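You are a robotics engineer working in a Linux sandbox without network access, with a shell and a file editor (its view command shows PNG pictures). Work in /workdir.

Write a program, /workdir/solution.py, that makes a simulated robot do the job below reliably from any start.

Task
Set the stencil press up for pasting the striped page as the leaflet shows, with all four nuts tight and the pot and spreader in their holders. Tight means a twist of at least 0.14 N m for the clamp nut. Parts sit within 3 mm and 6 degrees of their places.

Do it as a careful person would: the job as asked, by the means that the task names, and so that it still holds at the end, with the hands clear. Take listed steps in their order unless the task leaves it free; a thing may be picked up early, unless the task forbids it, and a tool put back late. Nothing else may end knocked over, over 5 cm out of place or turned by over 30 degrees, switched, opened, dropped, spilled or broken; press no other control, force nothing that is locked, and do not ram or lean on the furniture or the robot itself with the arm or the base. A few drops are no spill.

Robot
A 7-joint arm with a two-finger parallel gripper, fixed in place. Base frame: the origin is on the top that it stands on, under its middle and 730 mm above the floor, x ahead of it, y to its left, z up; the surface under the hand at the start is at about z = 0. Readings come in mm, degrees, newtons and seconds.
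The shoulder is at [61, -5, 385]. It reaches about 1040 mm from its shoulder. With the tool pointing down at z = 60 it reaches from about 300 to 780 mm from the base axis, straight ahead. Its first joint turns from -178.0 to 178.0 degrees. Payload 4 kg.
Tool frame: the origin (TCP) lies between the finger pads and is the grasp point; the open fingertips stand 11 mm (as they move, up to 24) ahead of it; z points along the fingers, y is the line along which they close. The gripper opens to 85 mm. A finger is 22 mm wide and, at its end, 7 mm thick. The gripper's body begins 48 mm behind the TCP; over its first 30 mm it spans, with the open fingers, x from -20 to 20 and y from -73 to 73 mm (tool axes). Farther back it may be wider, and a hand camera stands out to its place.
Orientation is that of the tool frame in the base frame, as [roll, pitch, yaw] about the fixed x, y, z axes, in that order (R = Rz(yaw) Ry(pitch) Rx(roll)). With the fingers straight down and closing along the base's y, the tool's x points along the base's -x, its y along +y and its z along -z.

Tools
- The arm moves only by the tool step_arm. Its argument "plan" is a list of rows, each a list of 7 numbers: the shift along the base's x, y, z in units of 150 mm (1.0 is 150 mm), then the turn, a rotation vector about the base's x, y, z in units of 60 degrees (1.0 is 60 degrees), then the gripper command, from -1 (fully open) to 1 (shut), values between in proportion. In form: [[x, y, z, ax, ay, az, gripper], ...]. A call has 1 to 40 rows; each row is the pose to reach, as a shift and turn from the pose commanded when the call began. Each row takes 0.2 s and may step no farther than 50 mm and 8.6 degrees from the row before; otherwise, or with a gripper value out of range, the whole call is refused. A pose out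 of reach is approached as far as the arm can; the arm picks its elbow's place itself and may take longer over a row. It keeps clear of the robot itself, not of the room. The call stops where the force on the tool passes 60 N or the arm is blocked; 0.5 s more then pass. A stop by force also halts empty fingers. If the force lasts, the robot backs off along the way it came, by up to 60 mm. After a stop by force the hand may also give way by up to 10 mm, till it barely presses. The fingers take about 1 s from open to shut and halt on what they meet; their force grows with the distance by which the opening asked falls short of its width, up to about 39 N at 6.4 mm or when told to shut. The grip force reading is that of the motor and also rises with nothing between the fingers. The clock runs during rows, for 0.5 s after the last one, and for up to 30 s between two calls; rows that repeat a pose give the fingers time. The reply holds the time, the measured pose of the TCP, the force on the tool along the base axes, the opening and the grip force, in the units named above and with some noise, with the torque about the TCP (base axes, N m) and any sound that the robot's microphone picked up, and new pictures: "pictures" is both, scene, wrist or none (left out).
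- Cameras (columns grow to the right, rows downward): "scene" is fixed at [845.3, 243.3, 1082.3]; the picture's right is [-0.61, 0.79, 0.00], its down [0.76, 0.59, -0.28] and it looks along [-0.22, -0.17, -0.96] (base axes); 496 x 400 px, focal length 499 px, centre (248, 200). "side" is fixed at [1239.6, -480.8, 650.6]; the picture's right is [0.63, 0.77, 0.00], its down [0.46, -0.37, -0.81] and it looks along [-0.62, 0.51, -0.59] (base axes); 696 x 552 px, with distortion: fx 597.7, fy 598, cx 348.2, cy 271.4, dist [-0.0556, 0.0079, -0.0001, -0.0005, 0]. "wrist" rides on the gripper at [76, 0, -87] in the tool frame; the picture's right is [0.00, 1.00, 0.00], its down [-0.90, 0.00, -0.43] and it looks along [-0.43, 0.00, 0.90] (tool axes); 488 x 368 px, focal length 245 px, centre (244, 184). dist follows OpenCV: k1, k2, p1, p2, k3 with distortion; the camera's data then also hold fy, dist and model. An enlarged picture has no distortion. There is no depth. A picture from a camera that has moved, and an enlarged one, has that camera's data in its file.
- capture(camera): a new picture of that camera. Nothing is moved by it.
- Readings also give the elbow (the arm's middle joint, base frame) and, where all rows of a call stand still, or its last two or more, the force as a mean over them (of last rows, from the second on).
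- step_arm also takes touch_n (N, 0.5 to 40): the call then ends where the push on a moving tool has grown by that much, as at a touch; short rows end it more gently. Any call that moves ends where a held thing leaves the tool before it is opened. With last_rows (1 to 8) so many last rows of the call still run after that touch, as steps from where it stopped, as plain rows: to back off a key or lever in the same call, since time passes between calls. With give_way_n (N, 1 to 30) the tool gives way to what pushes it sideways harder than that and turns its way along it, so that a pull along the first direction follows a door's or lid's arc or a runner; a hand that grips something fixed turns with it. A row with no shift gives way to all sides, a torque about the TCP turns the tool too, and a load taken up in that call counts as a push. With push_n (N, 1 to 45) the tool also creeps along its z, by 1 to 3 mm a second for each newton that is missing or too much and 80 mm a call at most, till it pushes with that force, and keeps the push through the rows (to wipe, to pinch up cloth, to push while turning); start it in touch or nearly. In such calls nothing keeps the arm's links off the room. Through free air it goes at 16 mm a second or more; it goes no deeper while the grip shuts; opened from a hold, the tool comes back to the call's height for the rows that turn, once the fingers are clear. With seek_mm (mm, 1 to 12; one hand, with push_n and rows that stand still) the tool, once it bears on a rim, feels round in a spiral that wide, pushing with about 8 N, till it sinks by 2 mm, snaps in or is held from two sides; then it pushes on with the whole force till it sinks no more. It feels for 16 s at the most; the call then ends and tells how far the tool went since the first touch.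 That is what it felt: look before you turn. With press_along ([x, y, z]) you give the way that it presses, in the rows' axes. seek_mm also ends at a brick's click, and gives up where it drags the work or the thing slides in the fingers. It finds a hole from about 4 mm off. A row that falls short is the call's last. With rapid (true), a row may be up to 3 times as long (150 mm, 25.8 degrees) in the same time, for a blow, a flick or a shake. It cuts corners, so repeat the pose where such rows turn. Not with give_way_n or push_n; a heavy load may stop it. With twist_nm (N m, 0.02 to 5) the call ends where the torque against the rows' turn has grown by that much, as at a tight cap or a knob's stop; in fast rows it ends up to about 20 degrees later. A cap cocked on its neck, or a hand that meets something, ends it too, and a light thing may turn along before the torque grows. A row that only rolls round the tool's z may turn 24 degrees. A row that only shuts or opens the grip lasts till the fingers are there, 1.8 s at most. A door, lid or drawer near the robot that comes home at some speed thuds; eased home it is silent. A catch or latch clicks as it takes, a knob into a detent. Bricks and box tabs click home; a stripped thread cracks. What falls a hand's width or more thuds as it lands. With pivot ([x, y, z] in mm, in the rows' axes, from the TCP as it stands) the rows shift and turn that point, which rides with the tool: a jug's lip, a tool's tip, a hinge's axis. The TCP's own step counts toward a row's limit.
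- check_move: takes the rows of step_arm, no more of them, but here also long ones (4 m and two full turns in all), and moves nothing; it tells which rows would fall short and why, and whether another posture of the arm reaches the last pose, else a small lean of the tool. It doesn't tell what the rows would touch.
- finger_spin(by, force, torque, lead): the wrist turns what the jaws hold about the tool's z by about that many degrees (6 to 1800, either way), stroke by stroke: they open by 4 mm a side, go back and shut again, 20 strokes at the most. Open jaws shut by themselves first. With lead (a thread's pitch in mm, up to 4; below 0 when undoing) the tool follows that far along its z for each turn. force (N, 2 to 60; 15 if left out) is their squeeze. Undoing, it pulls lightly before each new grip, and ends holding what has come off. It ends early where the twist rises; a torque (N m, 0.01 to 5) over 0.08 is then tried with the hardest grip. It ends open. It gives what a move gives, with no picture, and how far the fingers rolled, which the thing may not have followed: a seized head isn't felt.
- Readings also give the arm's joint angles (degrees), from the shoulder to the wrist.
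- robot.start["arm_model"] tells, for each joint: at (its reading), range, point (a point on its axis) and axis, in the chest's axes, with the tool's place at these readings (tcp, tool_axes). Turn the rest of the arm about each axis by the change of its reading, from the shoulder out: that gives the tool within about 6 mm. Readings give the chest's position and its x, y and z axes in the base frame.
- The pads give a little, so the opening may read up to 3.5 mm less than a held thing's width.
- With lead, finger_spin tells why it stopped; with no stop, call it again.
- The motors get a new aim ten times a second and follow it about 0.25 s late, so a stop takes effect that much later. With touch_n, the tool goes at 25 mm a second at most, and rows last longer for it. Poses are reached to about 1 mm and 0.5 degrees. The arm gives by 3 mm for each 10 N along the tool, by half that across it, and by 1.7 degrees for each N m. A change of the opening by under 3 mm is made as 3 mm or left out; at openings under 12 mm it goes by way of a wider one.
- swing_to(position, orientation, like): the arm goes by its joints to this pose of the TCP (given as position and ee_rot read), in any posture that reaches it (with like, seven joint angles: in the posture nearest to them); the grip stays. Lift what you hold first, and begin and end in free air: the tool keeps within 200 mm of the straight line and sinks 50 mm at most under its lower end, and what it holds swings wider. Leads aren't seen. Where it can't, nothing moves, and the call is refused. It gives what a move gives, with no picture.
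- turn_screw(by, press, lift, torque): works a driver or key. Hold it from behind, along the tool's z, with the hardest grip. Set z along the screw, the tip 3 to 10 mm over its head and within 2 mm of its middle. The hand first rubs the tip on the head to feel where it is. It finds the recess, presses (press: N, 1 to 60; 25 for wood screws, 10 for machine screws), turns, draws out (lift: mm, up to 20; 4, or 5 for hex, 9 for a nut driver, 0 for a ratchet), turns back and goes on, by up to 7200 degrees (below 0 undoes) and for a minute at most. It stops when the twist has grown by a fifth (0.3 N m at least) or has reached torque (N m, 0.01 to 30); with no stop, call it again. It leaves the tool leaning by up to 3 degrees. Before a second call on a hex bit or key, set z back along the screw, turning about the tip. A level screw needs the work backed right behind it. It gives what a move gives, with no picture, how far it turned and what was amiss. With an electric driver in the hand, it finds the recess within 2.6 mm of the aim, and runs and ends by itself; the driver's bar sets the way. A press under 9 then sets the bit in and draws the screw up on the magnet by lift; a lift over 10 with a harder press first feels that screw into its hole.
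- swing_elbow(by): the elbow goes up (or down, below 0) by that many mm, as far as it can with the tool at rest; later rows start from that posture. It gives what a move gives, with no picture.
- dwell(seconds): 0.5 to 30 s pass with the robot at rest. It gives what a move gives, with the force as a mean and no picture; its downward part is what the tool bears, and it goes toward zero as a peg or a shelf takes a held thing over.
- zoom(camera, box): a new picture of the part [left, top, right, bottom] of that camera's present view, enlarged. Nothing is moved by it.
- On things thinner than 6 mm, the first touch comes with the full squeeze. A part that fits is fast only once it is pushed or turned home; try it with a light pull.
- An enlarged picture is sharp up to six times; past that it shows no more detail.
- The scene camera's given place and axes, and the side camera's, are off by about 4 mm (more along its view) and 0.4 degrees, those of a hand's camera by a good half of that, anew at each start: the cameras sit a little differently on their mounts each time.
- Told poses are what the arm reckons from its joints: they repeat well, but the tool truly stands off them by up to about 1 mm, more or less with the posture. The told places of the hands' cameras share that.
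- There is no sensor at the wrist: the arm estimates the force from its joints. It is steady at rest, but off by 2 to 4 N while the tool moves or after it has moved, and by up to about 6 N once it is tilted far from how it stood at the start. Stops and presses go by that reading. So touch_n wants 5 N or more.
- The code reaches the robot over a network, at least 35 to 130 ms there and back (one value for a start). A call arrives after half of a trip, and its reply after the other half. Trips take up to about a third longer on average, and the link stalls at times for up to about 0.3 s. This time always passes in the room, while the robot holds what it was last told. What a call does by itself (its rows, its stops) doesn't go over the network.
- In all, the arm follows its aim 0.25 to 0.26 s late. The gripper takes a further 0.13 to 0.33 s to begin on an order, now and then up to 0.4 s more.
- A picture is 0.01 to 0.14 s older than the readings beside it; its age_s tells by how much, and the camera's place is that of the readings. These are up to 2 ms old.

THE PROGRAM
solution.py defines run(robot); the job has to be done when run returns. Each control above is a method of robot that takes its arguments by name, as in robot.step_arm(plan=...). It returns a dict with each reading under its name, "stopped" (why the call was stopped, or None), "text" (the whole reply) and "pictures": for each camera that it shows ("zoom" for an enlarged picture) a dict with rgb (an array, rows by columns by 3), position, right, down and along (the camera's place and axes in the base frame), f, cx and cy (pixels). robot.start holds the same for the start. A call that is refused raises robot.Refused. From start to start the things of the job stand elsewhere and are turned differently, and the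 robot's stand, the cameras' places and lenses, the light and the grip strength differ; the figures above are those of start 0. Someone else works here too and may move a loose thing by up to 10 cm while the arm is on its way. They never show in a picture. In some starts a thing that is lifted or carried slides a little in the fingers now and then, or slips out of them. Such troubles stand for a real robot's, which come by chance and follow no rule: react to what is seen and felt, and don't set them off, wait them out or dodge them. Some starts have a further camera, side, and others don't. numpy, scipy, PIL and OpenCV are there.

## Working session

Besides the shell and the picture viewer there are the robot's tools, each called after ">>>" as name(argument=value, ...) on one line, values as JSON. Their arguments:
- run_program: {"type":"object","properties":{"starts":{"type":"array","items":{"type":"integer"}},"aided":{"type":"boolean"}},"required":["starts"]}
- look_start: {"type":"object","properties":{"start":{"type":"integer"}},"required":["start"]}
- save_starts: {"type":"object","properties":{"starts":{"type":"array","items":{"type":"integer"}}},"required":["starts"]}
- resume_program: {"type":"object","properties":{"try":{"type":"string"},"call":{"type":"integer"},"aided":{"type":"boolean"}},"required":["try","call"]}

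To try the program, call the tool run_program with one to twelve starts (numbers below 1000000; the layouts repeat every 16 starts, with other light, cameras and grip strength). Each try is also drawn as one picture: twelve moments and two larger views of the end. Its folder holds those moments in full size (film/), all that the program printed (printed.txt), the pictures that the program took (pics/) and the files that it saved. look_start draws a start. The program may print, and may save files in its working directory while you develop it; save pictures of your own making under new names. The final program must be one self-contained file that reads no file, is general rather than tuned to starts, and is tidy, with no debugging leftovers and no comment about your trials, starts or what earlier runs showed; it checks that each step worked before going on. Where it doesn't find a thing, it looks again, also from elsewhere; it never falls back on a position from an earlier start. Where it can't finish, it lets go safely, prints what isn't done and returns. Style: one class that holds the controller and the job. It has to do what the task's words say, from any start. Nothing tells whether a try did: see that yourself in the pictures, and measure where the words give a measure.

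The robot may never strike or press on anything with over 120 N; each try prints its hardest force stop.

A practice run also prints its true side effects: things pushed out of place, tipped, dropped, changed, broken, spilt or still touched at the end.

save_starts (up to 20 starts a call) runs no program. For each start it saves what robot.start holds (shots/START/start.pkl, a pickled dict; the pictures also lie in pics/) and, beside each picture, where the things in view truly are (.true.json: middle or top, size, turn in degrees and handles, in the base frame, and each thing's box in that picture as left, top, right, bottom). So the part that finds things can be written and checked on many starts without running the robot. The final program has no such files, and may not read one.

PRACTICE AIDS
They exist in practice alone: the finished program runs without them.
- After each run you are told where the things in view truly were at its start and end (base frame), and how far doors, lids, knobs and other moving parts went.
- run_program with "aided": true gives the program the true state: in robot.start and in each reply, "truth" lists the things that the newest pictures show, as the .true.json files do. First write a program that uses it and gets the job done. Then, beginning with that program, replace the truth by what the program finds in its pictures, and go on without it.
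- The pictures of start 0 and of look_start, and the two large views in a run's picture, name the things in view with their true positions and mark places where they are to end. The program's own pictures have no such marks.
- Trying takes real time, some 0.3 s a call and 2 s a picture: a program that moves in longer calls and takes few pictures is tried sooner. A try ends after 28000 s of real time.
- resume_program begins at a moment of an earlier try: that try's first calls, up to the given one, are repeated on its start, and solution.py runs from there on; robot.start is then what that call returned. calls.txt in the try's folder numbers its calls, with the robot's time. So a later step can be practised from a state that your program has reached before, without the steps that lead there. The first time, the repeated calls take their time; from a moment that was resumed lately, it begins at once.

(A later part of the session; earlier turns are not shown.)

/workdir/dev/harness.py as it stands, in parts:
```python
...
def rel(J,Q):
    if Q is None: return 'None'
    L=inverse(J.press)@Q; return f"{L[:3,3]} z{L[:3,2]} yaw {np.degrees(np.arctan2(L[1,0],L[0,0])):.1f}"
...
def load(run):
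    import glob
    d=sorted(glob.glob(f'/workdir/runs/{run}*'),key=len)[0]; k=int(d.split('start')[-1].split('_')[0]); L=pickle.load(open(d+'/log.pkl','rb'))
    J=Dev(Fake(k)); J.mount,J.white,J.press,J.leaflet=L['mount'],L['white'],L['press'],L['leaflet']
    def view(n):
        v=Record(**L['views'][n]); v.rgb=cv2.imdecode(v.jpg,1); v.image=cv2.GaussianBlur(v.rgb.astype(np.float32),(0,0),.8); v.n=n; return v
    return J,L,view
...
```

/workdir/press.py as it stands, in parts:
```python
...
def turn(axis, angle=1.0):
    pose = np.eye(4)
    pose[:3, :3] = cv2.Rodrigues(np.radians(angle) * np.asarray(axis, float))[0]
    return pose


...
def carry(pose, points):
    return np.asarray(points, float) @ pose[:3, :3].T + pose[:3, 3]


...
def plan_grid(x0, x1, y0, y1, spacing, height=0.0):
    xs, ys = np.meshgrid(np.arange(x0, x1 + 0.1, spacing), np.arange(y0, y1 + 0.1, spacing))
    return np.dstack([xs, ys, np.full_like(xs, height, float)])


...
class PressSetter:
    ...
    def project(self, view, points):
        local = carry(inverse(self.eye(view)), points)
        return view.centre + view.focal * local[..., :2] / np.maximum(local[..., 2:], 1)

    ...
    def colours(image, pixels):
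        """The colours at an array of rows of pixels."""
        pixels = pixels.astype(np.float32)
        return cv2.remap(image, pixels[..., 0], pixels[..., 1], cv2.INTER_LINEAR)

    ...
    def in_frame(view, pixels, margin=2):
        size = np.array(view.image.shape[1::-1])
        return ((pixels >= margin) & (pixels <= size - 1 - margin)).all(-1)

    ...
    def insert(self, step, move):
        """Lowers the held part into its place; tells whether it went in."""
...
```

```bash
cd /workdir; nproc; python3 - <<'E'
import sys; sys.path.insert(0,'dev')
from harness import *
for run in ['031_start69','028_start82','028_start66','028_start75','026_start69','032_start66']:
    J,L,view=load(run)
    print(run)
    for e in L['log']:
        if e[1]=='spreader' and not e[4]: print('  ',e[0],'%.2f'%e[3],rel(J,e[2]))
E
```

```text
2
031_start69
   1 0.73 [143.88 -33.38  33.66] z[ 0.03  0.99 -0.17] yaw 178.9
   2 0.91 [146.87 -32.48  15.26] z[ 0.01  1.   -0.06] yaw 179.6
   3 0.93 [146.61 -33.5   13.66] z[ 0.  1. -0.] yaw 179.8
   4 0.93 [146.57 -33.58  13.66] z[ 0.  1. -0.] yaw 179.8
   6 0.45 [ 79.26 -99.67  27.68] z[ 1.   -0.02 -0.  ] yaw 89.0
   7 0.61 [139.47 -50.89  39.39] z[-0.01 -0.95 -0.33] yaw 0.3
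   8 0.38 [137.83  45.63  29.84] z[-0.05  0.99 -0.13] yaw -178.0
   9 0.26 [ 70.66 101.95  35.15] z[-0.97 -0.1   0.24] yaw -83.7
   10 0.34 [150.07 114.9   13.64] z[ 0.99 -0.1  -0.  ] yaw 84.1
   11 0.31 [  35.79 -100.27   27.68] z[-0.99  0.12  0.  ] yaw -96.7
   12 0.41 [157.11 -27.62  33.28] z[-0.13  0.92 -0.37] yaw -175.5
   14 0.50 [146.32 -32.4   14.74] z[ 0.07  1.   -0.03] yaw 175.1
   15 0.46 [  82.11 -106.57   35.99] z[ 0.97  0.04 -0.25] yaw 92.7
   16 0.83 [151.98 -35.82  22.21] z[-0.01  1.   -0.06] yaw 179.2
   17 0.88 [149.32 -31.97  14.09] z[ 0.    1.   -0.01] yaw 179.8
   18 0.93 [149.68 -33.53  14.8 ] z[0.01 1.   0.02] yaw -179.7
   19 0.92 [149.54 -33.78  15.08] z[0.01 1.   0.03] yaw -179.3
   21 0.47 [134.88 -51.09  38.64] z[-0.01 -0.95 -0.31] yaw -0.6
   22 0.55 [  79.77 -105.89   34.31] z[1.   0.05 0.08] yaw 100.3
   23 0.46 [142.3   56.46  34.24] z[ 0.1  -0.91 -0.4 ] yaw 5.5
   24 0.59 [146.34 -32.45  35.73] z[-0.    0.82  0.58] yaw -171.2
   25 0.35 [-73.31 -94.4   33.23] z[0.91 0.1  0.41] yaw 104.4
   26 0.00 [98.54 22.   18.  ] z[-0. -0.  1.] yaw -18.0
   27 0.00 [113.54  49.    18.  ] z[-0. -0.  1.] yaw -48.0
   29 0.65 [142.22 -32.46  13.66] z[ 0.09  1.   -0.  ] yaw 174.6
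   30 0.93 [146.56 -33.68  13.66] z[ 0.01  1.   -0.  ] yaw 179.6
   31 0.93 [146.45 -33.69  13.66] z[ 0.01  1.   -0.  ] yaw 179.6
   33 0.46 [ 79.04 -99.21  27.68] z[ 1. -0. -0.] yaw 89.9
   34 0.60 [138.22 -50.36  25.29] z[-0.01 -0.98 -0.22] yaw -2.0
   35 0.39 [127.23  41.86  27.65] z[-0.05  1.   -0.  ] yaw -177.1
   36 0.47 [152.08 116.24  20.72] z[ 0.99  0.07 -0.15] yaw 91.3
   37 0.42 [159.83 -30.59  13.66] z[-0.19  0.98 -0.  ] yaw -169.3
   38 0.27 [ 45.96 -35.64  41.23] z[-0.02 -1.   -0.08] yaw -0.8
   39 0.29 [  39.27 -100.26   37.27] z[-0.96  0.22 -0.15] yaw -102.4
   41 0.54 [146.16 -32.43  14.75] z[ 0.1   0.99 -0.03] yaw 173.9
   42 0.31 [  91.84 -106.58   40.25] z[ 0.98  0.02 -0.2 ] yaw 91.3
   43 0.73 [149.51 -31.46  13.66] z[ 0.  1. -0.] yaw 179.8
   44 0.93 [149.97 -33.01  14.07] z[ 0.01  1.   -0.  ] yaw 179.2
   45 0.93 [149.9 -33.1  14.3] z[0.01 1.   0.01] yaw 179.7
   47 0.66 [147.65 -36.02  32.72] z[ 0.01  1.   -0.07] yaw -179.7
   48 0.45 [141.5   60.72  25.36] z[ 0.13 -0.99 -0.01] yaw 7.4
   49 0.59 [  79.64 -105.97   34.18] z[1.   0.03 0.01] yaw 92.4
   50 0.47 [157.06 -31.12  13.66] z[-0.21  0.98 -0.  ] yaw -168.1
   51 0.45 [ -73.25 -101.63   27.69] z[ 1.    0.07 -0.  ] yaw 93.8
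   52 0.00 [101.9  20.5  18. ] z[-0. -0.  1.] yaw -18.0
   53 0.50 [148.82  61.59  13.65] z[-0.01 -1.    0.  ] yaw -0.7
   55 0.60 [142.81 -32.93  13.66] z[ 0.12  0.99 -0.  ] yaw 173.3
   56 0.36 [ 82.68 -97.31  37.95] z[0.96 0.01 0.27] yaw 90.4
   57 0.29 [140.96  61.99  13.65] z[ 0.17 -0.98  0.  ] yaw 10.0
   58 0.79 [150.23 -35.53  22.83] z[-0.02  1.   -0.08] yaw -179.8
   59 0.93 [148.68 -35.59  20.51] z[-0.    1.   -0.06] yaw 179.6
   60 0.88 [147.48 -30.78  13.66] z[ 0.01  1.   -0.  ] yaw 179.6
   61 0.93 [147.55 -33.71  13.66] z[ 0.01  1.   -0.  ] yaw 179.5
   63 0.53 [ 80.11 104.    28.25] z[ 1.   -0.02 -0.04] yaw 91.3
   64 0.61 [  79.28 -106.4    30.64] z[1.   0.03 0.01] yaw 92.5
   65 0.13 [141.25  58.1   33.78] z[-0.4   0.85 -0.34] yaw -155.1
   66 0.36 [143.16 -44.99  27.2 ] z[-0.01 -1.    0.01] yaw -0.9
   67 0.43 [-73.83 -97.45  40.22] z[0.91 0.18 0.37] yaw 102.1
   68 0.22 [ 52.2  -44.09  41.9 ] z[-0.11 -0.92 -0.37] yaw -2.3
   69 0.10 [231.55 102.31  13.63] z[ 0.52 -0.86  0.  ] yaw 31.2
   71 0.73 [  78.26 -109.42   22.01] z[ 1.   -0.02  0.03] yaw 88.2
   72 0.24 [  76.44 -107.88   24.74] z[1.   0.05 0.04] yaw 91.8
   74 0.56 [  73.19 -109.07   38.45] z[0.98 0.02 0.18] yaw 69.7
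   75 0.49 [ -74.83 -105.04   12.94] z[-0.99  0.01  0.12] yaw -90.6
   76 0.00 [154.76  23.5   18.  ] z[-0. -0.  1.] yaw -48.0
   77 0.50 [137.6  -50.96  36.27] z[-0.02 -0.96 -0.27] yaw 0.8
   78 0.30 [  31.88 -105.9    42.44] z[-0.98  0.12 -0.16] yaw -96.8
   79 0.30 [158.    57.38  13.65] z[-0.28 -0.96  0.  ] yaw -16.1
   80 0.48 [  -6.24 -102.84   27.81] z[-0.98  0.17  0.02] yaw -100.1
   82 0.73 [  77.79 -109.45   21.66] z[ 1.   -0.02  0.02] yaw 88.1
   83 0.50 [  74.56 -103.97   23.25] z[ 0.98 -0.    0.21] yaw 86.3
   85 0.58 [  74.15 -109.22   35.33] z[1.   0.   0.09] yaw 83.1
   86 0.55 [ -65.74 -103.85   29.33] z[-1.   -0.    0.04] yaw -90.0
   87 0.02 [152.85  18.45  38.28] z[ 0.71 -0.65 -0.28] yaw 47.0
   88 0.41 [135.63 -51.67  39.98] z[ 0.05 -0.94 -0.33] yaw 2.9
   89 0.43 [ 32.8  -99.6   40.61] z[-0.95  0.15 -0.27] yaw -100.1
   90 0.27 [156.69  56.22  13.65] z[-0.27 -0.96  0.  ] yaw -15.6
   91 0.27 [ -2.88 -92.22  40.92] z[0.93 0.16 0.35] yaw 100.0
   93 0.75 [  78.6  -111.7    28.48] z[ 1.   -0.01  0.03] yaw 88.4
   94 0.55 [  79.42 -109.18   28.91] z[ 0.99  0.   -0.11] yaw 94.7
   96 0.38 [  82.05 -104.23   41.39] z[ 0.93  0.   -0.36] yaw 90.4
   97 0.15 [-78.21 -52.56  30.43] z[-0.99 -0.14  0.  ] yaw -82.1
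   98 0.57 [-71.53 -97.82  43.17] z[-0.95  0.01 -0.32] yaw -90.1
   99 0.07 [-84.14 -25.98  30.43] z[-0.81 -0.58  0.  ] yaw -54.4
   100 0.32 [  31.94 -109.56   38.38] z[-0.98  0.19 -0.08] yaw -101.4
   101 0.16 [-75.03 -70.92  30.44] z[-0.98  0.21  0.  ] yaw -101.9
   102 0.57 [138.83 -47.04  23.66] z[ 0.01 -1.   -0.02] yaw 1.8
   104 0.71 [ -70.92 -109.6    22.79] z[-0.99 -0.05  0.11] yaw -83.9
   105 0.24 [ -72.42 -107.58   23.3 ] z[-0.99  0.06  0.09] yaw -90.7
   107 0.39 [  64.48 -102.71   28.56] z[0.97 0.17 0.14] yaw 100.6
   108 0.59 [ -73.43 -104.86   31.03] z[-0.99  0.01  0.16] yaw -89.0
   109 0.00 [-151.92   28.     18.  ] z[-0. -0.  1.] yaw -120.0
   110 0.40 [-138.34  -51.59   28.48] z[ 0.08 -0.92  0.38] yaw 24.1
   111 0.49 [ 20.48 -96.99  34.97] z[-0.98  0.02  0.18] yaw -92.4
   112 0.35 [ -31.7  -103.93   29.74] z[0.93 0.18 0.31] yaw 101.5
   113 0.17 [-104.52  -54.66   41.19] z[-0.41 -0.91  0.  ] yaw -24.3
   115 0.75 [ -68.3  -111.91   28.97] z[-0.96 -0.1   0.25] yaw -75.1
   116 0.66 [-71.99 -97.09  30.84] z[-1.   -0.01  0.08] yaw -85.8
   117 0.59 [-66.44 -95.83  22.37] z[-1.   -0.04  0.08] yaw -84.5
   118 0.73 [-65.35 -95.93  25.86] z[-0.96  0.01  0.27] yaw -69.7
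   119 0.73 [-64.72 -96.05  28.17] z[-0.96  0.    0.27] yaw -67.6
   121 0.48 [  65.64 -102.51   31.45] z[1.  0.  0.1] yaw 90.2
   122 0.58 [ -71.69 -105.1    34.98] z[-0.98 -0.02  0.22] yaw -60.4
   123 0.23 [75.4  98.83 27.65] z[ 0.99 -0.12 -0.  ] yaw 82.9
   124 0.41 [122.63 -47.75  28.22] z[ 0.   -1.   -0.01] yaw 0.5
   125 0.43 [  23.06 -104.16   27.35] z[-0.99  0.11  0.03] yaw -96.5
   126 0.42 [-136.56  -47.12   31.5 ] z[ 0.01 -1.    0.05] yaw 3.0
   127 0.56 [ -1.4  -96.01  37.02] z[-0.97 -0.    0.24] yaw -108.7
   129 0.76 [ -67.3  -112.11   30.09] z[-0.96 -0.11  0.27] yaw -73.4
028_start82
   10 0.93 [240.13   5.46  20.68] z[ 1.  0. -0.] yaw 90.0
   178 0.93 [239.47   5.61  20.68] z[ 1.  0. -0.] yaw 90.2
   184 0.86 [240.64   6.    20.68] z[ 1. -0. -0.] yaw 89.9
   185 0.83 [241.65   5.8   20.68] z[ 1. -0. -0.] yaw 89.9
   187 0.88 [320.75 119.87  13.68] z[-0.96  0.26  0.  ] yaw -105.3
   188 0.63 [321.31 119.75  13.68] z[-0.96  0.26  0.  ] yaw -105.3
   189 0.74 [321.45 119.97  13.68] z[-0.96  0.26  0.  ] yaw -105.3
   191 0.02 [  60.17 -120.68   13.69] z[ 0.75  0.66 -0.  ] yaw 131.6
   192 0.16 [ -67.6  -140.23   13.69] z[-0.98 -0.19  0.  ] yaw -78.8
   193 0.20 [133.45  35.36  27.48] z[-0.21  0.98  0.  ] yaw -167.8
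   194 0.19 [134.2  -15.49  27.69] z[-0.24 -0.97 -0.01] yaw -13.7
   195 0.08 [ -12.87 -103.77   13.69] z[ 0.99 -0.17 -0.  ] yaw 80.1
   196 0.16 [136.14 -47.87  27.9 ] z[-0.23  0.97  0.04] yaw -166.9
   197 0.18 [ -95.49 -102.92   22.7 ] z[ 0.99  0.11 -0.  ] yaw 96.3
   199 0.00 [140.   59.5  18. ] z[-0.  0.  1.] yaw -108.0
   200 0.04 [129.11 -30.07  12.84] z[-0.14 -0.99 -0.1 ] yaw -7.7
   201 0.00 [140.  16.  18.] z[-0.  0.  1.] yaw 108.0
   202 0.32 [ 46.9  -82.64  27.69] z[-0.95 -0.32  0.  ] yaw -71.5
   203 0.43 [ 77.23 116.54  30.97] z[-0.99 -0.03  0.1 ] yaw -88.3
   204 0.04 [203.67 250.78  43.54] z[-0.08  1.    0.03] yaw -175.7
   205 0.15 [139.69 -70.37  13.68] z[-0.19 -0.98  0.  ] yaw -11.2
   207 0.01 [140.8   48.38  13.69] z[-0.43  0.9   0.  ] yaw -154.7
   208 0.18 [ 94.24 105.38  28.12] z[-0.92 -0.37  0.14] yaw -67.8
   209 0.11 [  6.81 138.97  13.34] z[ 0.16 -0.97  0.18] yaw 10.8
   210 0.19 [ 56.75 106.    27.38] z[-0.99 -0.15 -0.01] yaw -81.6
   211 0.09 [140.58  70.28  22.83] z[-0.36 -0.93  0.04] yaw -21.3
   212 0.52 [19.91 83.1  28.67] z[-0.   -0.99 -0.12] yaw -1.7
   213 0.05 [25.92 80.5  26.44] z[ 0.98  0.2  -0.  ] yaw 101.8
   214 0.00 [128.22  37.03  18.  ] z[-0.  0.  1.] yaw 150.0
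   216 0.13 [-132.68   28.8    13.7 ] z[ 0.32  0.95 -0.  ] yaw 161.5
   217 0.02 [-140.54  -29.73   13.7 ] z[ 0. -1. -0.] yaw 0.0
   218 0.01 [-42.55 242.94   5.7 ] z[ 1.   -0.09 -0.  ] yaw 84.6
   219 0.39 [-135.2   -69.05   22.7 ] z[ 0.26  0.97 -0.  ] yaw 165.2
   220 0.39 [ -56.27 -104.87   26.02] z[0.98 0.19 0.04] yaw 102.1
   221 0.30 [-134.21   70.2    22.7 ] z[ 0.2  -0.98 -0.  ] yaw 11.7
   223 0.00 [  73.5 -117.5   18. ] z[-0.  0.  1.] yaw 30.0
   224 0.19 [129.52  35.87  27.69] z[-0.2   0.98  0.  ] yaw -168.6
   225 0.00 [ -91.5 -111.5   18. ] z[-0.  0.  1.] yaw 174.0
   226 0.19 [  -9.63 -107.76   13.69] z[ 0.98 -0.22 -0.  ] yaw 77.5
   227 0.00 [  70.5 -101.    18. ] z[-0.  0.  1.] yaw 66.0
   228 0.22 [133.52 -33.23  27.97] z[-0.1  -0.99 -0.02] yaw -5.9
   229 0.00 [117. 220.  18.] z[-0.  0.  1.] yaw -6.0
   230 0.21 [ 18.19 -97.87  27.48] z[0.08 0.99 0.13] yaw 175.1
   232 0.05 [-137.31   49.33   13.7 ] z[ 0.27  0.96 -0.  ] yaw 164.3
   233 0.00 [-160.5    7.    18. ] z[-0.  0.  1.] yaw 48.0
   234 0.13 [-363.79  175.68   13.46] z[ 0.77  0.63 -0.  ] yaw 129.4
   235 0.00 [-157.5   91.    18. ] z[-0.  0.  1.] yaw -48.0
   236 0.24 [-553.54  168.94    5.72] z[ 0.87 -0.49 -0.  ] yaw 60.9
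   237 0.05 [-229.44  266.98   16.71] z[0.19 0.98 0.03] yaw 169.0
   238 0.00 [-147.39   60.66   13.7 ] z[ 0.58  0.81 -0.  ] yaw 144.3
   240 0.10 [  4.65 -89.3   19.27] z[ 0.97  0.1  -0.23] yaw 95.0
   241 0.25 [-51.47 238.1    5.7 ] z[ 1.   -0.07 -0.  ] yaw 85.7
   242 0.25 [-52.64 136.18  10.11] z[ 0.98  0.15 -0.12] yaw 98.7
   243 0.41 [-11.52 236.21  13.19] z[-1.    0.09  0.  ] yaw -95.0
   244 0.17 [  32.61 -129.57   13.69] z[-0.8  -0.59  0.  ] yaw -53.6
   245 0.31 [-140.84   28.53   13.7 ] z[-0.  1.  0.] yaw -180.0
   247 0.09 [-25.48 102.88  26.95] z[-0.97 -0.24 -0.05] yaw -75.9
   248 0.00 [-140.     2.5   18. ] z[-0.  0.  1.] yaw -84.0
   249 0.00 [-116.  -53.   18.] z[-0.  0.  1.] yaw -0.0
   250 0.24 [-85.84 137.24  13.7 ] z[ 0. -1. -0.] yaw 0.1
   251 0.18 [-116.73  110.26   22.56] z[ 0.93 -0.35  0.1 ] yaw 69.1
   252 0.12 [-142.18   51.8    13.7 ] z[ 0.22 -0.97 -0.  ] yaw 12.9
   254 0.02 [127.81  10.41  12.84] z[-0.09 -1.    0.01] yaw -5.3
   255 0.20 [137.95  51.61  13.69] z[-0.32 -0.95  0.  ] yaw -18.6
   256 0.15 [ 84.22 102.2   27.26] z[-1.   -0.06 -0.02] yaw -86.3
   257 0.00 [165.5 -29.   18. ] z[-0.  0.  1.] yaw -162.0
   258 0.00 [ 33.5 104.5  18. ] z[-0.  0.  1.] yaw -174.0
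   259 0.00 [198.5 266.5  18. ] z[-0.  0.  1.] yaw 102.0
   260 0.15 [130.54 -33.39  13.69] z[-1. -0.  0.] yaw -90.0
   261 0.30 [-8.64 38.83 30.19] z[ 1.  0. -0.] yaw 90.0
   263 0.60 [139.4  -73.16  22.68] z[0. 1. 0.] yaw 180.0
   264 0.00 [  91.5 -117.5   18. ] z[-0.  0.  1.] yaw -66.0
   265 0.00 [145.5  38.5  18. ] z[-0.  0.  1.] yaw 120.0
   266 0.00 [156. -59.  18.] z[-0.  0.  1.] yaw -150.0
   267 0.45 [ 310.71 -189.83    5.67] z[-1.  0.  0.] yaw -90.1
   268 0.42 [ 264.01 -192.16    5.68] z[ 1.  0. -0.] yaw 90.0
   269 0.16 [ 215.04 -191.3     5.68] z[ 1.   -0.04 -0.  ] yaw 87.6
   271 0.12 [  68.63 -112.42   13.69] z[ 0.81  0.58 -0.  ] yaw 125.7
   272 0.00 [140.9  -10.17  18.  ] z[-0.  0.  1.] yaw -108.0
   273 0.02 [131.96 -49.73   9.62] z[-0.1  -0.98  0.17] yaw -2.9
   274 0.13 [  52.4  -102.36   13.69] z[ 0.17  0.98 -0.  ] yaw 169.9
   275 0.33 [132.54 -76.29  22.68] z[-0.42  0.91  0.  ] yaw -154.9
   276 0.19 [ 84.94 -54.48  44.25] z[0.01 0.99 0.14] yaw -179.8
   277 0.25 [115.94   5.49  27.69] z[-1.    0.04  0.  ] yaw -92.4
   278 0.28 [  73.33 -104.13   31.55] z[0.55 0.83 0.05] yaw 146.6
   280 0.03 [ 336.43 -136.16   13.67] z[ 1.    0.02 -0.  ] yaw 90.9
   281 0.01 [ 272.45 -133.55    6.27] z[ 1.    0.06 -0.06] yaw 93.3
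   282 0.39 [ 374.84 -190.97    5.67] z[-1. -0.  0.] yaw -89.8
   283 0.01 [ 373.12 -125.84   13.67] z[-1.    0.03  0.  ] yaw -92.0
   284 0.30 [ 321.9  -191.35    5.67] z[ 1.   -0.03 -0.  ] yaw 88.4
   285 0.10 [ 266.11 -191.54    5.68] z[ 1.   -0.02 -0.  ] yaw 88.6
   286 0.15 [ 322.57 -128.42   13.67] z[ 0.52 -0.86 -0.  ] yaw 31.0
   287 0.01 [ 352.34 -159.79    5.67] z[ 0.56 -0.83 -0.  ] yaw 33.7
   289 0.05 [  54.62 -122.71   13.69] z[ 0.78  0.62 -0.  ] yaw 128.4
   290 0.00 [ -96.  -111.5   18. ] z[-0.  0.  1.] yaw 18.0
   291 0.23 [ -10.13 -102.89   13.69] z[ 0.98 -0.22 -0.  ] yaw 77.5
   292 0.37 [  91.   -114.27   13.69] z[-1.    0.01  0.  ] yaw -90.6
   293 0.32 [-64.95  82.24  28.2 ] z[-1. -0.  0.] yaw -89.9
   295 0.45 [ 67.1  107.75  30.34] z[ 1.   -0.05 -0.08] yaw 87.1
   296 0.20 [ 82.76 174.81  13.69] z[ 1. -0. -0.] yaw 90.0
   297 0.40 [-69.74 104.38  13.7 ] z[-1.   -0.03  0.  ] yaw -88.4
   298 0.02 [-23.43 173.14  13.69] z[ 1. -0. -0.] yaw 90.0
   299 0.01 [-108.82  109.81   13.7 ] z[ 0.95 -0.32 -0.  ] yaw 71.3
   300 0.02 [ 33.28 174.83  13.69] z[-1.  0.  0.] yaw -90.2
   301 0.04 [ 91.66 -78.76  27.69] z[-0.94  0.35  0.  ] yaw -110.4
   302 0.00 [138.  -27.5  18. ] z[-0.  0.  1.] yaw 96.0
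   304 0.00 [140.6   67.24  18.  ] z[-0.  0.  1.] yaw -108.0
   305 0.00 [118.1   20.74  18.  ] z[-0.  0.  1.] yaw -174.0
   306 0.20 [76.33 99.8  27.69] z[-0.98 -0.18  0.  ] yaw -79.7
   307 0.26 [ 26.49 134.45  13.69] z[ 0.03 -1.   -0.  ] yaw 1.8
   308 0.00 [146.6   40.24  18.  ] z[-0.  0.  1.] yaw 120.0
   309 0.12 [39.52 94.24 26.67] z[-1.    0.02 -0.09] yaw -95.5
   310 0.01 [  2.39 132.65  13.69] z[-0.55 -0.83  0.  ] yaw -33.6
   311 0.00 [70.1  14.74 18.  ] z[-0.  0.  1.] yaw -0.0
   314 0.05 [ 95.9  -54.51  51.02] z[-0.01  0.02  1.  ] yaw -1.6
   316 0.01 [  61.65 -120.09   13.69] z[ 0.76  0.65 -0.  ] yaw 130.5
   317 0.20 [134.03 -15.96  27.74] z[-0.22 -0.98 -0.03] yaw -12.7
   318 0.18 [133.28  37.01  27.4 ] z[-0.21  0.98 -0.05] yaw -167.8
   319 0.20 [134.91 -49.24  27.55] z[-0.21  0.98  0.  ] yaw -168.0
   320 0.00 [ -86. -110.   18.] z[-0.  0.  1.] yaw 18.0
   321 0.06 [ -12.79 -103.42   13.69] z[ 0.98 -0.18 -0.  ] yaw 79.5
   322 0.16 [ -59.2  -139.34   13.69] z[-0.99 -0.17  0.  ] yaw -80.3
   324 0.00 [141.5  62.5  18. ] z[-0.  0.  1.] yaw -108.0
   325 0.00 [140.  -36.5  18. ] z[-0.  0.  1.] yaw -90.0
< truncated lines 238-1628 >
...6   32.5    13.69] z[-0.09  0.99  0.05] yaw -174.9
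   190 0.00 [-140.   -66.5   18. ] z[-0. -0.  1.] yaw 72.0
   191 0.30 [-112.15 -113.52   22.55] z[0.96 0.28 0.02] yaw 106.5
   192 0.00 [-138.5  -21.5   18. ] z[-0. -0.  1.] yaw -84.0
   194 0.01 [-92.89 104.06  13.66] z[ 0.96 -0.27 -0.  ] yaw 74.2
   196 0.04 [149.14  45.31  13.65] z[-0.47  0.88 -0.  ] yaw -151.7
   197 0.33 [80.08 99.79 27.03] z[ 0.98 -0.15  0.1 ] yaw 82.9
   198 0.09 [133.95  -6.53  23.  ] z[-0.99  0.16  0.04] yaw -99.4
   199 0.09 [ 38.97 103.56  26.87] z[-0.99 -0.1  -0.07] yaw -84.6
   200 0.38 [144.56  71.26  13.65] z[-0.05 -1.    0.  ] yaw -3.1
   201 0.12 [135.5   44.8   23.02] z[-0.42 -0.91  0.04] yaw -25.0
   202 0.00 [390.85 157.    13.61] z[-0.09  1.   -0.  ] yaw -175.1
   203 0.16 [-18.86 101.89  27.81] z[ 0.97 -0.23  0.04] yaw 76.8
   205 0.49 [155.4  -32.09  13.66] z[-0.15  0.99 -0.  ] yaw -171.4
   206 0.00 [159.  55.  18.] z[-0. -0.  1.] yaw 120.0
   207 0.09 [141.48 -47.99  13.66] z[-0.49 -0.87  0.  ] yaw -29.6
   208 0.06 [138.59 -23.33  13.66] z[-0.71 -0.7   0.  ] yaw -45.2
   210 0.38 [153.6  -31.09  13.66] z[-0.17  0.99 -0.  ] yaw -170.3
   211 0.08 [141.62 -49.73  13.66] z[-0.4  -0.92  0.  ] yaw -23.3
   212 0.08 [137.97 -22.74  13.66] z[-0.72 -0.69  0.  ] yaw -46.4
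   213 0.22 [220.11   1.94  19.91] z[ 0.46  0.89 -0.02] yaw 152.6
   214 0.19 [ 115.14 -111.27   22.85] z[-0.9   0.42  0.13] yaw -114.9
   215 0.15 [152.23 -69.04  13.67] z[-0.97  0.25  0.  ] yaw -104.6
   216 0.04 [130.11  38.63  13.65] z[-1. -0.  0.] yaw -90.0
   217 0.02 [  73.38 -105.78   13.68] z[ 0.89  0.45 -0.  ] yaw 116.7
   219 0.00 [ -94.5 -111.5   18. ] z[-0. -0.  1.] yaw 18.0
   220 0.46 [  70.06 -105.59   13.68] z[ 1. -0. -0.] yaw 89.9
   221 0.12 [ 106.64 -111.57   13.68] z[-0.92  0.4   0.  ] yaw -113.5
   222 0.05 [ -53.44 -105.49   13.63] z[-0.99 -0.06  0.14] yaw -81.8
   223 0.22 [   9.9  -104.53   13.68] z[-0.99  0.17  0.  ] yaw -99.5
   225 0.16 [145.83 -69.05  13.67] z[ 0.09  1.   -0.  ] yaw 174.8
   226 0.20 [  67.53 -105.11   13.29] z[ 0.96 -0.11  0.26] yaw 73.7
   227 0.14 [   7.68 -105.48   14.19] z[ 1. -0.  0.] yaw 89.9
   228 0.31 [133.55 -53.71  27.73] z[-0.21 -0.98 -0.02] yaw -12.3
   229 0.02 [ 109.21 -111.73   13.68] z[-0.91  0.41  0.  ] yaw -114.0
   230 0.00 [  23.55 -122.1    18.  ] z[-0. -0.  1.] yaw 42.0
   231 0.00 [ 61.05 -90.6   18.  ] z[-0. -0.  1.] yaw 42.0
   232 0.19 [126.66 -94.47  22.67] z[-0.02  1.   -0.  ] yaw -178.8
   234 0.02 [-87.63 105.94  13.66] z[ 0.95 -0.32 -0.  ] yaw 71.1
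   235 0.48 [ 68.21 107.62  27.81] z[1.   0.01 0.09] yaw 90.9
   236 0.18 [  67.73 -104.9    27.45] z[ 0.96  0.29 -0.01] yaw 106.8
   237 0.24 [133.7  -27.21  27.54] z[-0.01  1.    0.06] yaw -179.3
   238 0.13 [-26.29 106.01  26.56] z[ 1.   -0.03  0.07] yaw 88.2
   239 0.15 [ 14.08 101.56  27.35] z[-0.98 -0.18  0.01] yaw -79.6
   241 0.56 [ 79.49 106.39  22.88] z[ 1.   -0.03  0.01] yaw 87.4
   242 0.00 [147.7   38.61  18.  ] z[-0. -0.  1.] yaw 120.0
   243 0.26 [140.55  61.52  13.65] z[ 0.14 -0.99  0.  ] yaw 7.9
   244 0.04 [119.98 108.6   22.46] z[-0.95 -0.31  0.01] yaw -71.6
   245 0.21 [38.79 93.34 26.52] z[-1.   -0.    0.01] yaw -89.2
   246 0.00 [ 14.2  134.61  18.  ] z[-0. -0.  1.] yaw -90.0
   247 0.09 [112.   135.14  13.64] z[ 0.28 -0.96  0.  ] yaw 16.5
   248 0.00 [122.2   14.61  18.  ] z[-0. -0.  1.] yaw 180.0
   251 0.05 [ 92.87 -55.7   51.03] z[-0.01  0.02  1.  ] yaw 3.0
   253 0.35 [150.27 -30.58  13.66] z[-0.06  1.   -0.  ] yaw -176.3
   254 0.28 [141.2   60.12  13.65] z[ 0.12 -0.99  0.  ] yaw 7.1
   255 0.24 [134.8  -37.08  27.18] z[0.08 1.   0.03] yaw 175.1
   256 0.06 [ 69.29 -99.74  12.66] z[ 0.97 -0.04  0.22] yaw 87.7
   257 0.39 [200.88   9.45  13.65] z[-0.01  1.   -0.  ] yaw -179.6
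   258 0.31 [  13.93 -102.23   27.37] z[-0.98  0.15 -0.09] yaw -97.9
   260 0.40 [152.99 -33.21  13.66] z[-0.1   0.99 -0.  ] yaw -174.0
   261 0.32 [145.45  61.55  13.65] z[ 0.04 -1.    0.  ] yaw 2.4
   262 0.21 [ 75.99 105.54  27.45] z[-0.98 -0.05  0.2 ] yaw -87.2
   263 0.08 [142.96 -47.24  13.66] z[-0.5  -0.87  0.  ] yaw -29.8
   264 0.20 [  85.92 -105.07   27.36] z[-0.96  0.28 -0.05] yaw -106.2
   265 0.13 [142.11 -22.66  13.66] z[-0.67 -0.74  0.  ] yaw -42.3
   267 0.00 [-140.5  -54.5   18. ] z[-0. -0.  1.] yaw -90.0
   268 0.21 [-95.27 106.07  27.63] z[ 1.   -0.01  0.06] yaw 89.4
   269 0.00 [-140.5   37.    18. ] z[-0. -0.  1.] yaw 90.0
   271 0.08 [  67.27 -109.35   13.68] z[ 0.94  0.35 -0.  ] yaw 110.4
   272 0.15 [144.2  -43.73  13.66] z[-1. -0.  0.] yaw -89.9
   273 0.01 [-87.4   97.4   27.66] z[ 0.98 -0.17 -0.  ] yaw 80.0
   274 0.28 [67.05 97.97 27.65] z[ 0.98 -0.18 -0.  ] yaw 79.5
   275 0.29 [   8.12 -103.34   26.59] z[-0.98  0.09 -0.15] yaw -93.0
   276 0.19 [136.27 -71.88  14.08] z[ 0.    1.   -0.03] yaw 179.8
   277 0.36 [-67.28 -99.15  27.69] z[-0.97  0.24  0.  ] yaw -103.6
   280 0.06 [-129.92   31.14   13.62] z[-0.09  0.99  0.07] yaw -175.3
   281 0.00 [-140.  -38.   18.] z[-0. -0.  1.] yaw -90.0
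   282 0.31 [-113.75 -115.34   22.47] z[0.94 0.32 0.08] yaw 108.7
   283 0.27 [-139.44  -75.09   22.9 ] z[0.29 0.96 0.06] yaw 163.4
   285 0.02 [-92.89 104.71  13.66] z[ 0.96 -0.26 -0.  ] yaw 74.8
   287 0.38 [ 79.02 100.2   27.48] z[ 0.98 -0.18  0.06] yaw 80.7
   288 0.02 [149.61  44.76  13.65] z[-0.52  0.85 -0.  ] yaw -148.6
   289 0.12 [134.12  -6.14  22.17] z[-0.98  0.18 -0.02] yaw -100.3
   290 0.27 [22.06 98.13 27.65] z[-0.99 -0.13  0.  ] yaw -82.3
   291 0.39 [144.43  68.44  13.65] z[-0.01 -1.    0.  ] yaw -0.8
   292 0.19 [139.31  50.49  22.92] z[-0.39 -0.92  0.02] yaw -22.6
   293 0.01 [389.97 155.52  13.61] z[-0.  1. -0.] yaw -179.9
   294 0.12 [-18.42 102.47  27.75] z[ 0.98 -0.21  0.03] yaw 77.7
   296 0.48 [155.42 -30.91  13.66] z[-0.14  0.99 -0.  ] yaw -171.7
   297 0.00 [159.   53.5  18. ] z[-0. -0.  1.] yaw 120.0
   298 0.15 [143.17 -48.17  13.66] z[-0.42 -0.91  0.  ] yaw -25.1
   299 0.05 [139.48 -19.07  13.66] z[-0.7  -0.71  0.  ] yaw -44.7
   300 0.38 [163.29   9.09  13.65] z[ 0.14  0.99 -0.  ] yaw 172.0
   302 0.42 [153.78 -31.02  13.66] z[-0.16  0.99 -0.  ] yaw -170.8
   303 0.00 [142.24 -47.33  13.66] z[-0.5  -0.87  0.  ] yaw -29.7
   304 0.19 [ 114.91 -111.66   23.08] z[-0.89  0.43  0.16] yaw -116.0
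   305 0.08 [138.01 -20.49  13.66] z[-0.74 -0.67  0.  ] yaw -48.0
   306 0.05 [  81.9  -112.8    13.68] z[ 0.91  0.41 -0.  ] yaw 114.0
   307 0.17 [219.39   3.03  20.27] z[0.41 0.91 0.01] yaw 155.5
   308 0.00 [ 68.42 -98.42  18.  ] z[-0. -0.  1.] yaw 72.0
   309 0.09 [152.62 -70.51  13.67] z[-0.94  0.33  0.  ] yaw -109.1
   311 0.19 [ -91.37 -104.87   12.97] z[0.97 0.12 0.22] yaw 94.4
   312 0.45 [  70.17 -105.5    13.68] z[ 1. -0. -0.] yaw 89.8
   313 0.19 [  10.63 -103.02   13.68] z[-0.99  0.13  0.  ] yaw -97.6
   314 0.16 [ -56.55 -105.47   14.02] z[-1.   -0.04  0.09] yaw -85.6
   315 0.15 [-10.89  83.8   27.41] z[ 0.99 -0.13 -0.  ] yaw 82.7
   317 0.14 [145.21 -67.16  13.67] z[ 0.12  0.99 -0.  ] yaw 173.3
   318 0.27 [  73.71 -105.25   13.25] z[ 1. -0.  0.] yaw 89.6
   319 0.00 [   8.66 -108.5    18.  ] z[-0. -0.  1.] yaw 6.0
   320 0.29 [133.47 -53.04  27.45] z[-0.21 -0.98 -0.06] yaw -12.3
   321 0.01 [ 110.83 -112.85   13.68] z[-0.92  0.38  0.  ] yaw -112.4
   322 0.00 [ 61.16 -90.5   18.  ] z[-0. -0.  1.] yaw 42.0
   323 0.00 [  23.66 -122.     18.  ] z[-0. -0.  1.] yaw 42.0
   324 0.13 [127.81 -80.17  22.67] z[-0.96 -0.27  0.  ] yaw -74.2
   326 0.46 [ 68.   107.55  27.82] z[1.   0.01 0.08] yaw 90.8
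   327 0.04 [-89.68 103.3   13.66] z[ 0.94 -0.35 -0.  ] yaw 69.6
   328 0.18 [  67.24 -102.45   28.09] z[0.94 0.33 0.01] yaw 109.2
   329 0.14 [-26.74 105.73  26.44] z[ 1.   -0.03  0.09] yaw 88.3
   330 0.22 [133.03 -27.35  27.37] z[-0.04  1.    0.06] yaw -177.6
   331 0.12 [ 17.78 104.55  27.7 ] z[-1.   -0.1  -0.02] yaw -84.5
   333 0.56 [ 79.29 106.24  22.16] z[ 1.   -0.02 -0.01] yaw 89.6
   334 0.01 [139.48  41.53  13.65] z[-0.69  0.73 -0.  ] yaw -136.6
   335 0.13 [140.41  72.78  14.12] z[ 0.12 -0.98  0.15] yaw 7.2
   336 0.16 [ 18.22 138.47  13.65] z[ 0.19 -0.98  0.  ] yaw 10.9
   337 0.09 [120.87 109.14  22.15] z[-0.95 -0.32 -0.02] yaw -71.4
   338 0.00 [120.49  14.55  18.  ] z[-0. -0.  1.] yaw 180.0
   339 0.09 [111.59 135.    13.64] z[ 0.27 -0.96  0.  ] yaw 15.8
   340 0.00 [ 88.99 121.05  18.  ] z[-0. -0.  1.] yaw -42.0
   343 0.07 [ 92.26 -55.67  51.  ] z[-0.01  0.05  1.  ] yaw 5.3
   345 0.43 [154.03 -30.11  13.66] z[-0.13  0.99 -0.  ] yaw -172.3
   346 0.22 [141.8   62.21  13.65] z[ 0.15 -0.99  0.  ] yaw 8.4
   347 0.24 [134.64 -37.14  27.24] z[ 0.01  1.   -0.02] yaw 179.3
   348 0.00 [  71.5 -110.    18. ] z[-0. -0.  1.] yaw 6.0
   349 0.42 [200.85   7.92  13.65] z[-0.01  1.   -0.  ] yaw -179.6
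   351 0.44 [154.54 -30.72  13.66] z[-0.16  0.99 -0.  ] yaw -170.6
   352 0.06 [141.64 -48.91  13.66] z[-0.52 -0.86  0.  ] yaw -31.2
   353 0.03 [  83.68 -109.4    13.68] z[ 0.9   0.43 -0.  ] yaw 115.7
   354 0.02 [ 103.95 -110.03   13.68] z[-0.91  0.41  0.  ] yaw -114.1
   355 0.05 [140.26 -25.88  13.66] z[-0.7  -0.72  0.  ] yaw -44.2
   356 0.35 [222.13   5.46  20.96] z[0.14 0.99 0.  ] yaw 171.7
   357 0.03 [158.3   26.32  13.65] z[-0.74  0.68 -0.  ] yaw -132.6
   358 0.00 [ 67.02 -97.62  18.  ] z[-0. -0.  1.] yaw 72.0
   360 0.14 [144.69  65.8   13.65] z[ 0.02 -1.    0.  ] yaw 1.0
   361 0.42 [155.71 -29.67  13.66] z[-0.17  0.99 -0.  ] yaw -170.3
   362 0.24 [ 76.17 105.53  27.8 ] z[-0.99 -0.03  0.13] yaw -88.2
   363 0.15 [143.1  -45.72  13.66] z[-0.51 -0.86  0.  ] yaw -30.5
   364 0.08 [  73.29 -105.83   13.68] z[-0.98  0.22  0.  ] yaw -102.5
   365 0.46 [  37.32 -104.38   26.86] z[-0.99  0.17  0.01] yaw -100.0
   367 0.00 [  67.31 -108.88   18.  ] z[-0. -0.  1.] yaw -0.0
   368 0.04 [  -1.22 -105.03   13.46] z[-1.    0.01 -0.01] yaw -90.8
   369 0.15 [ 107.96 -114.79   22.25] z[-0.93  0.37  0.05] yaw -111.8
   370 0.46 [125.51 -75.52  27.67] z[ 0.  1. -0.] yaw 179.9
   371 0.46 [ 14.02 -77.52  30.43] z[-1.  0.  0.] yaw -90.1
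   372 0.00 [ -55.69 -119.38   18.  ] z[-0. -0.  1.] yaw 90.0
   373 0.03 [ -43.52 -105.16   14.2 ] z[ 1. -0.  0.] yaw 89.9
   374 0.03 [ 64.28 -97.75  27.34] z[ 0.66  0.75 -0.03] yaw 139.0
   376 0.29 [-140.34  -49.38   13.69] z[ 0.17 -0.99  0.  ] yaw 9.6
   377 0.22 [-96.18 105.74  27.37] z[ 1.    0.   -0.01] yaw 90.2
   378 0.03 [-132.08   27.35   13.68] z[ 0.39  0.92 -0.  ] yaw 157.3
   380 0.11 [-86.57  97.44  26.78] z[ 0.99 -0.09  0.07] yaw 82.0
   381 0.13 [  69.87 -107.31   13.68] z[ 0.99  0.12 -0.  ] yaw 97.0
   382 0.15 [145.22 -43.64  13.66] z[-1.  0.  0.] yaw -90.0
   383 0.28 [66.82 97.69 27.65] z[ 0.98 -0.19 -0.  ] yaw 78.9
   384 0.20 [136.6  -71.94  13.47] z[ 0.01  1.   -0.03] yaw 179.5
   385 0.00 [ 19.5 107.5  18. ] z[-0. -0.  1.] yaw -168.0
   386 0.34 [-67.27 -99.15  27.69] z[-0.97  0.24  0.  ] yaw -103.7
   388 0.16 [-359.75  173.58   13.67] z[ 0.95  0.3  -0.  ] yaw 107.3
   390 0.04 [-129.46   28.26   13.3 ] z[-0.11  0.99  0.13] yaw -174.3
   391 0.00 [-140.  -38.   18.] z[-0. -0.  1.] yaw -90.0
   392 0.32 [-112.79 -115.84   22.66] z[0.94 0.34 0.05] yaw 109.9
   393 0.23 [-139.97  -74.59   22.79] z[0.29 0.96 0.03] yaw 163.1
   395 0.04 [-93.14 104.41  13.66] z[ 0.95 -0.31 -0.  ] yaw 71.8
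   397 0.33 [ 86.95 100.53  27.65] z[ 0.98 -0.2  -0.  ] yaw 78.2
   398 0.04 [149.42  44.66  13.65] z[-0.5   0.87 -0.  ] yaw -150.1
   399 0.06 [130.34 -11.55  13.66] z[-0.99  0.12  0.  ] yaw -96.9
   400 0.06 [ 31.42 101.57  27.59] z[-0.98 -0.19  0.01] yaw -79.0
   401 0.46 [144.63  68.59  13.65] z[-0.02 -1.    0.  ] yaw -1.3
   402 0.08 [136.59  44.85  20.74] z[-0.44 -0.9   0.04] yaw -26.0
   403 0.07 [393.48 157.53  13.61] z[-0.  1. -0.] yaw -179.9
   404 0.14 [-19.05 102.35  27.95] z[ 0.98 -0.21  0.04] yaw 78.1
   406 0.00 [141.62  59.58  18.  ] z[-0. -0.  1.] yaw -108.0
   407 0.01 [145.95  39.68  13.65] z[-0.63  0.78 -0.  ] yaw -140.8
   408 0.05 [115.22 105.34  22.64] z[-0.94 -0.35  0.  ] yaw -69.8
   409 0.00 [135.62  -9.42  18.  ] z[-0. -0.  1.] yaw 144.0
   410 0.32 [173.35 155.81  13.63] z[ 1.    0.08 -0.  ] yaw 94.4
   411 0.15 [190.01  19.68  13.65] z[-0.99 -0.12  0.  ] yaw -83.2
   412 0.05 [158.46  42.73  13.65] z[-0.78 -0.63  0.  ] yaw -50.9
   413 0.08 [130.87  10.31  14.28] z[-0.11  0.99 -0.05] yaw -173.9
   415 0.43 [146.14 -72.86  13.67] z[ 0.12  0.99 -0.  ] yaw 173.3
   416 0.00 [  91.5 -119.    18. ] z[-0. -0.  1.] yaw -66.0
   417 0.42 [ 262.31 -190.1     5.68] z[ 1. -0. -0.] yaw 89.9
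   418 0.48 [ 310.53 -190.1     5.67] z[-1. -0.  0.] yaw -90.0
   419 0.00 [162.  -60.5  18. ] z[-0. -0.  1.] yaw -144.0
   421 0.17 [ 335.43 -148.58   12.99] z[ 1.    0.03 -0.08] yaw 91.7
   422 0.00 [ 245.57 -138.38   13.78] z[ 1.    0.   -0.01] yaw 90.2
   423 0.17 [ 284.9  -136.08    7.44] z[ 0.99  0.05 -0.13] yaw 95.3
   424 0.01 [ 375.73 -140.04   13.8 ] z[-1.   -0.   -0.03] yaw -90.1
   425 0.09 [ 339.77 -127.54   13.66] z[ 0.93 -0.38 -0.  ] yaw 68.0
   426 0.17 [ 357.79 -113.97   13.66] z[ 0.66 -0.75  0.  ] yaw 41.5
   427 0.01 [ 294.36 -101.25   13.66] z[ 1.   -0.04 -0.  ] yaw 87.5
   428 0.01 [ 391.67 -109.39   13.65] z[-0.01  1.   -0.  ] yaw -179.3
   430 0.00 [ -93.  -111.5   18. ] z[-0. -0.  1.] yaw 18.0
   431 0.41 [  70.2  -105.27   13.68] z[ 1. -0. -0.] yaw 89.9
   432 0.63 [137.78 -43.78  28.45] z[ 0.05  1.   -0.06] yaw 177.1
   433 0.00 [ -57. -110.   18.] z[-0. -0.  1.] yaw 180.0
   434 0.06 [ 106.83 -112.05   13.68] z[-0.91  0.42  0.  ] yaw -114.8
   436 0.25 [157.72 -31.41  13.66] z[-0.07  1.   -0.  ] yaw -175.9
   437 0.44 [  81.55 -104.42   20.6 ] z[ 1.   -0.    0.06] yaw 89.8
   438 0.06 [142.73 -47.49  13.66] z[-0.42 -0.91  0.  ] yaw -24.9
   439 0.15 [138.96 -22.91  13.66] z[-0.74 -0.67  0.  ] yaw -48.1
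   440 0.11 [ 110.12 -111.27   22.86] z[-0.91  0.4   0.09] yaw -113.4
   441 0.00 [ 64.27 -93.28  18.  ] z[-0. -0.  1.] yaw 48.0
   442 0.00 [145.27 -85.78  18.  ] z[-0. -0.  1.] yaw 114.0
   443 0.07 [136.7   24.14  13.65] z[-0.22 -0.98  0.  ] yaw -12.5
   445 0.14 [ 69.03 101.57  13.65] z[ 0.99 -0.15 -0.  ] yaw 81.2
   446 0.38 [-68.58 104.53  13.66] z[-1.   -0.01  0.  ] yaw -89.6
   447 0.29 [127.16 -18.96  27.66] z[ 0.01  1.   -0.  ] yaw 179.6
   448 0.00 [-103.5  112.    18. ] z[-0. -0.  1.] yaw -18.0
   449 0.00 [  7.5 107.5  18. ] z[-0. -0.  1.] yaw -168.0
   450 0.00 [145.5  47.5  18. ] z[-0. -0.  1.] yaw 114.0
032_start66
   23 0.91 [249.71   3.89  28.72] z[ 0.98 -0.    0.18] yaw 84.4
   24 0.88 [250.06   5.86  25.8 ] z[ 0.99 -0.02  0.13] yaw 85.2
   25 0.85 [249.41   6.74  26.27] z[ 0.99 -0.02  0.14] yaw 84.7
   27 0.92 [254.42   5.41  27.06] z[ 0.99 -0.    0.16] yaw 80.9
   28 0.86 [256.62   7.23  28.1 ] z[ 0.98 -0.    0.18] yaw 79.5
   29 0.89 [260.28  10.36  29.11] z[0.98 0.02 0.21] yaw 76.3
   30 0.90 [254.38   5.12  20.22] z[0.98 0.02 0.2 ] yaw 80.0
   31 0.89 [254.     5.67  19.61] z[0.98 0.01 0.21] yaw 78.6
   32 0.88 [254.75   6.07  21.28] z[0.98 0.   0.18] yaw 80.0
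   38 0.23 [ 97.19 -55.46  50.82] z[-0.  0.  1.] yaw -178.7
   39 0.89 [ 97.08 -56.68  51.41] z[ 0. -0.  1.] yaw 178.7
```

```bash
cd /workdir; cat > dev/spr.py <<'E'
import sys; sys.path.insert(0,'/workdir/dev')
from harness import *
import glob
# colours on the handle and blade of true / false spreader fits
def cols(J,pose,v):
    out=[]
    for pts in (carry(turn(X,90),plan_grid(-4,4,40,58,2)).reshape(-1,3), np.array([[x,y,z] for x in(-2,0,2) for y in(-2,0,2) for z in range(-34,20,3)])):
        px=J.project(v,carry(pose,pts)); ok=J.in_frame(v,px)
        if ok.sum()<3: out.append(np.full(3,np.nan)); continue
        c=J.colours(v.image,px[None])[0][ok]/J.white; l=np.log(c+4)
        out.append(np.array([np.median(l[:,0]-l[:,1]),np.median(l[:,2]-l[:,1]),np.median(l.mean(1))-np.log(np.median(v.image)+4)]))
    return np.concatenate(out)
if __name__=='__main__':
  for d in sorted(glob.glob('/workdir/runs/025*')+glob.glob('/workdir/runs/023*')):
    run=d.split('/')[-1]; J,L,view=load(run)
    E=[e for e in L['log'] if e[1]=='spreader' and not e[4] and e[3]>.75 and abs(e[2][2,2])<.5]
    for e in E[:1]+E[-1:]: print(run,e[0],'%.2f'%e[3],cols(J,e[2],view(e[0])))
  J,L,view=load('031_start69')
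  for n in (3,18,7,22,71,93,104,115,118,129,64,77,98):
    e=[e for e in L['log'] if e[0]==n][0]; print('031',n,'%.2f'%e[3],cols(J,e[2],view(n)))
E
python3 dev/spr.py; python3 dev/harness.py 031_start69 1,3,16,7,71,93,115,118 4 400
```

```text
023_start16 9 0.93 [-0.02  0.02  0.3   0.31 -0.04  0.17]
023_start16 124 0.90 [-0.02 -0.01  0.41  0.23 -0.03  0.24]
023_start20 9 0.93 [-0.02  0.02  0.29  0.29 -0.04  0.19]
023_start20 133 0.82 [-0.02  0.03  0.02  0.27 -0.03  0.24]
023_start22 9 0.91 [-0.02  0.02  0.24  0.28 -0.04  0.2 ]
023_start22 161 0.76 [-0.02  0.02  0.14  0.29 -0.03  0.26]
023_start30 10 0.91 [-0.02  0.02  0.31  0.31 -0.04  0.16]
023_start30 118 0.76 [-0.02  0.03  0.17  0.27 -0.03  0.25]
023_start31 10 0.91 [-0.01  0.01  0.29  0.29 -0.04  0.18]
023_start31 131 0.86 [-0.02  0.01  0.27  0.28 -0.04  0.16]
023_start33 9 0.92 [-0.03  0.02  0.3   0.27 -0.04  0.2 ]
023_start33 144 0.78 [-0.02  0.02  0.07  0.24 -0.03  0.25]
023_start34 10 0.93 [-0.02  0.03  0.34  0.31 -0.03  0.19]
023_start34 119 0.80 [-0.02  0.02  0.23  0.29 -0.03  0.34]
023_start41 10 0.93 [-0.01  0.02  0.33  0.32 -0.05  0.19]
023_start41 10 0.93 [-0.01  0.02  0.33  0.32 -0.05  0.19]
025_start48 19 0.90 [-0.01  0.02  0.3   0.3  -0.05  0.24]
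025_start48 157 0.90 [-0.01  0.02  0.26  0.26 -0.03  0.27]
025_start50 10 0.93 [-0.01  0.02  0.33  0.31 -0.04  0.17]
025_start50 128 0.84 [-0.01  0.02  0.47  0.33 -0.04  0.1 ]
025_start51 11 0.93 [-0.02  0.02  0.25  0.3  -0.04  0.17]
025_start51 123 0.76 [-0.02  0.02 -0.09  0.29 -0.03  0.3 ]
025_start53 10 0.93 [-0.02  0.02  0.35  0.32 -0.04  0.13]
025_start53 141 0.75 [-0.02  0.01  0.38  0.27 -0.04  0.45]
025_start54 9 0.92 [-0.01 -0.    0.27  0.28 -0.04  0.17]
025_start54 170 0.78 [-0.02  0.02  0.05  0.27 -0.04  0.24]
025_start55 11 0.92 [-0.01  0.01  0.32  0.31 -0.04  0.21]
025_start55 118 0.75 [-0.02  0.02 -0.06  0.31 -0.03  0.25]
025_start56 9 0.93 [-0.02  0.02  0.27  0.3  -0.04  0.14]
025_start56 149 0.78 [-0.02  0.03  0.14  0.25 -0.03  0.23]
025_start57 10 0.93 [-0.02  0.02  0.33  0.3  -0.04  0.18]
025_start57 127 0.78 [-0.04  0.    0.32  0.28 -0.03  0.09]
025_start58 10 0.93 [-0.02  0.02  0.27  0.31 -0.04  0.13]
025_start58 193 0.80 [-0.02  0.01 -0.3   0.28 -0.03  0.26]
025_start59 10 0.92 [-0.02  0.02  0.25  0.31 -0.04  0.15]
025_start59 133 0.77 [-0.01  0.02  0.09  0.27 -0.03  0.31]
025_start60 9 0.91 [-0.02  0.02  0.32  0.31 -0.04  0.13]
025_start60 135 0.76 [-0.03  0.01 -0.2   0.3  -0.03  0.28]
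025_start61 9 0.92 [-0.03  0.    0.28  0.15 -0.04  0.15]
025_start61 133 0.81 [-0.02  0.    0.28  0.06 -0.03  0.21]
031 3 0.93 [-0.01  0.02  0.11  0.31 -0.05  0.08]
031 18 0.93 [-0.    0.01  0.13  0.31 -0.05  0.09]
031 7 0.61 [ 0.18 -0.26 -0.2   0.3  -0.02 -0.76]
031 22 0.55 [ 0.16 -0.28 -0.27  0.25 -0.   -0.24]
031 71 0.73 [ 0.17 -0.27 -0.2   0.27 -0.01 -0.46]
031 93 0.75 [ 0.17 -0.27 -0.23  0.26 -0.01 -0.5 ]
031 104 0.71 [ 0.16 -0.26 -0.17  0.26 -0.01 -0.41]
031 115 0.75 [ 0.16 -0.26 -0.21  0.23 -0.02 -0.42]
031 118 0.73 [ 0.01 -0.02  0.08 -0.01  0.    0.2 ]
031 129 0.76 [ 0.16 -0.26 -0.21  0.22 -0.02 -0.41]
031 64 0.61 [ 0.17 -0.28 -0.26  0.25 -0.   -0.23]
031 77 0.50 [ 0.16 -0.26 -0.16  0.29 -0.04  0.14]
031 98 0.57 [-0.02  0.01  0.21 -0.02  0.    0.19]
```

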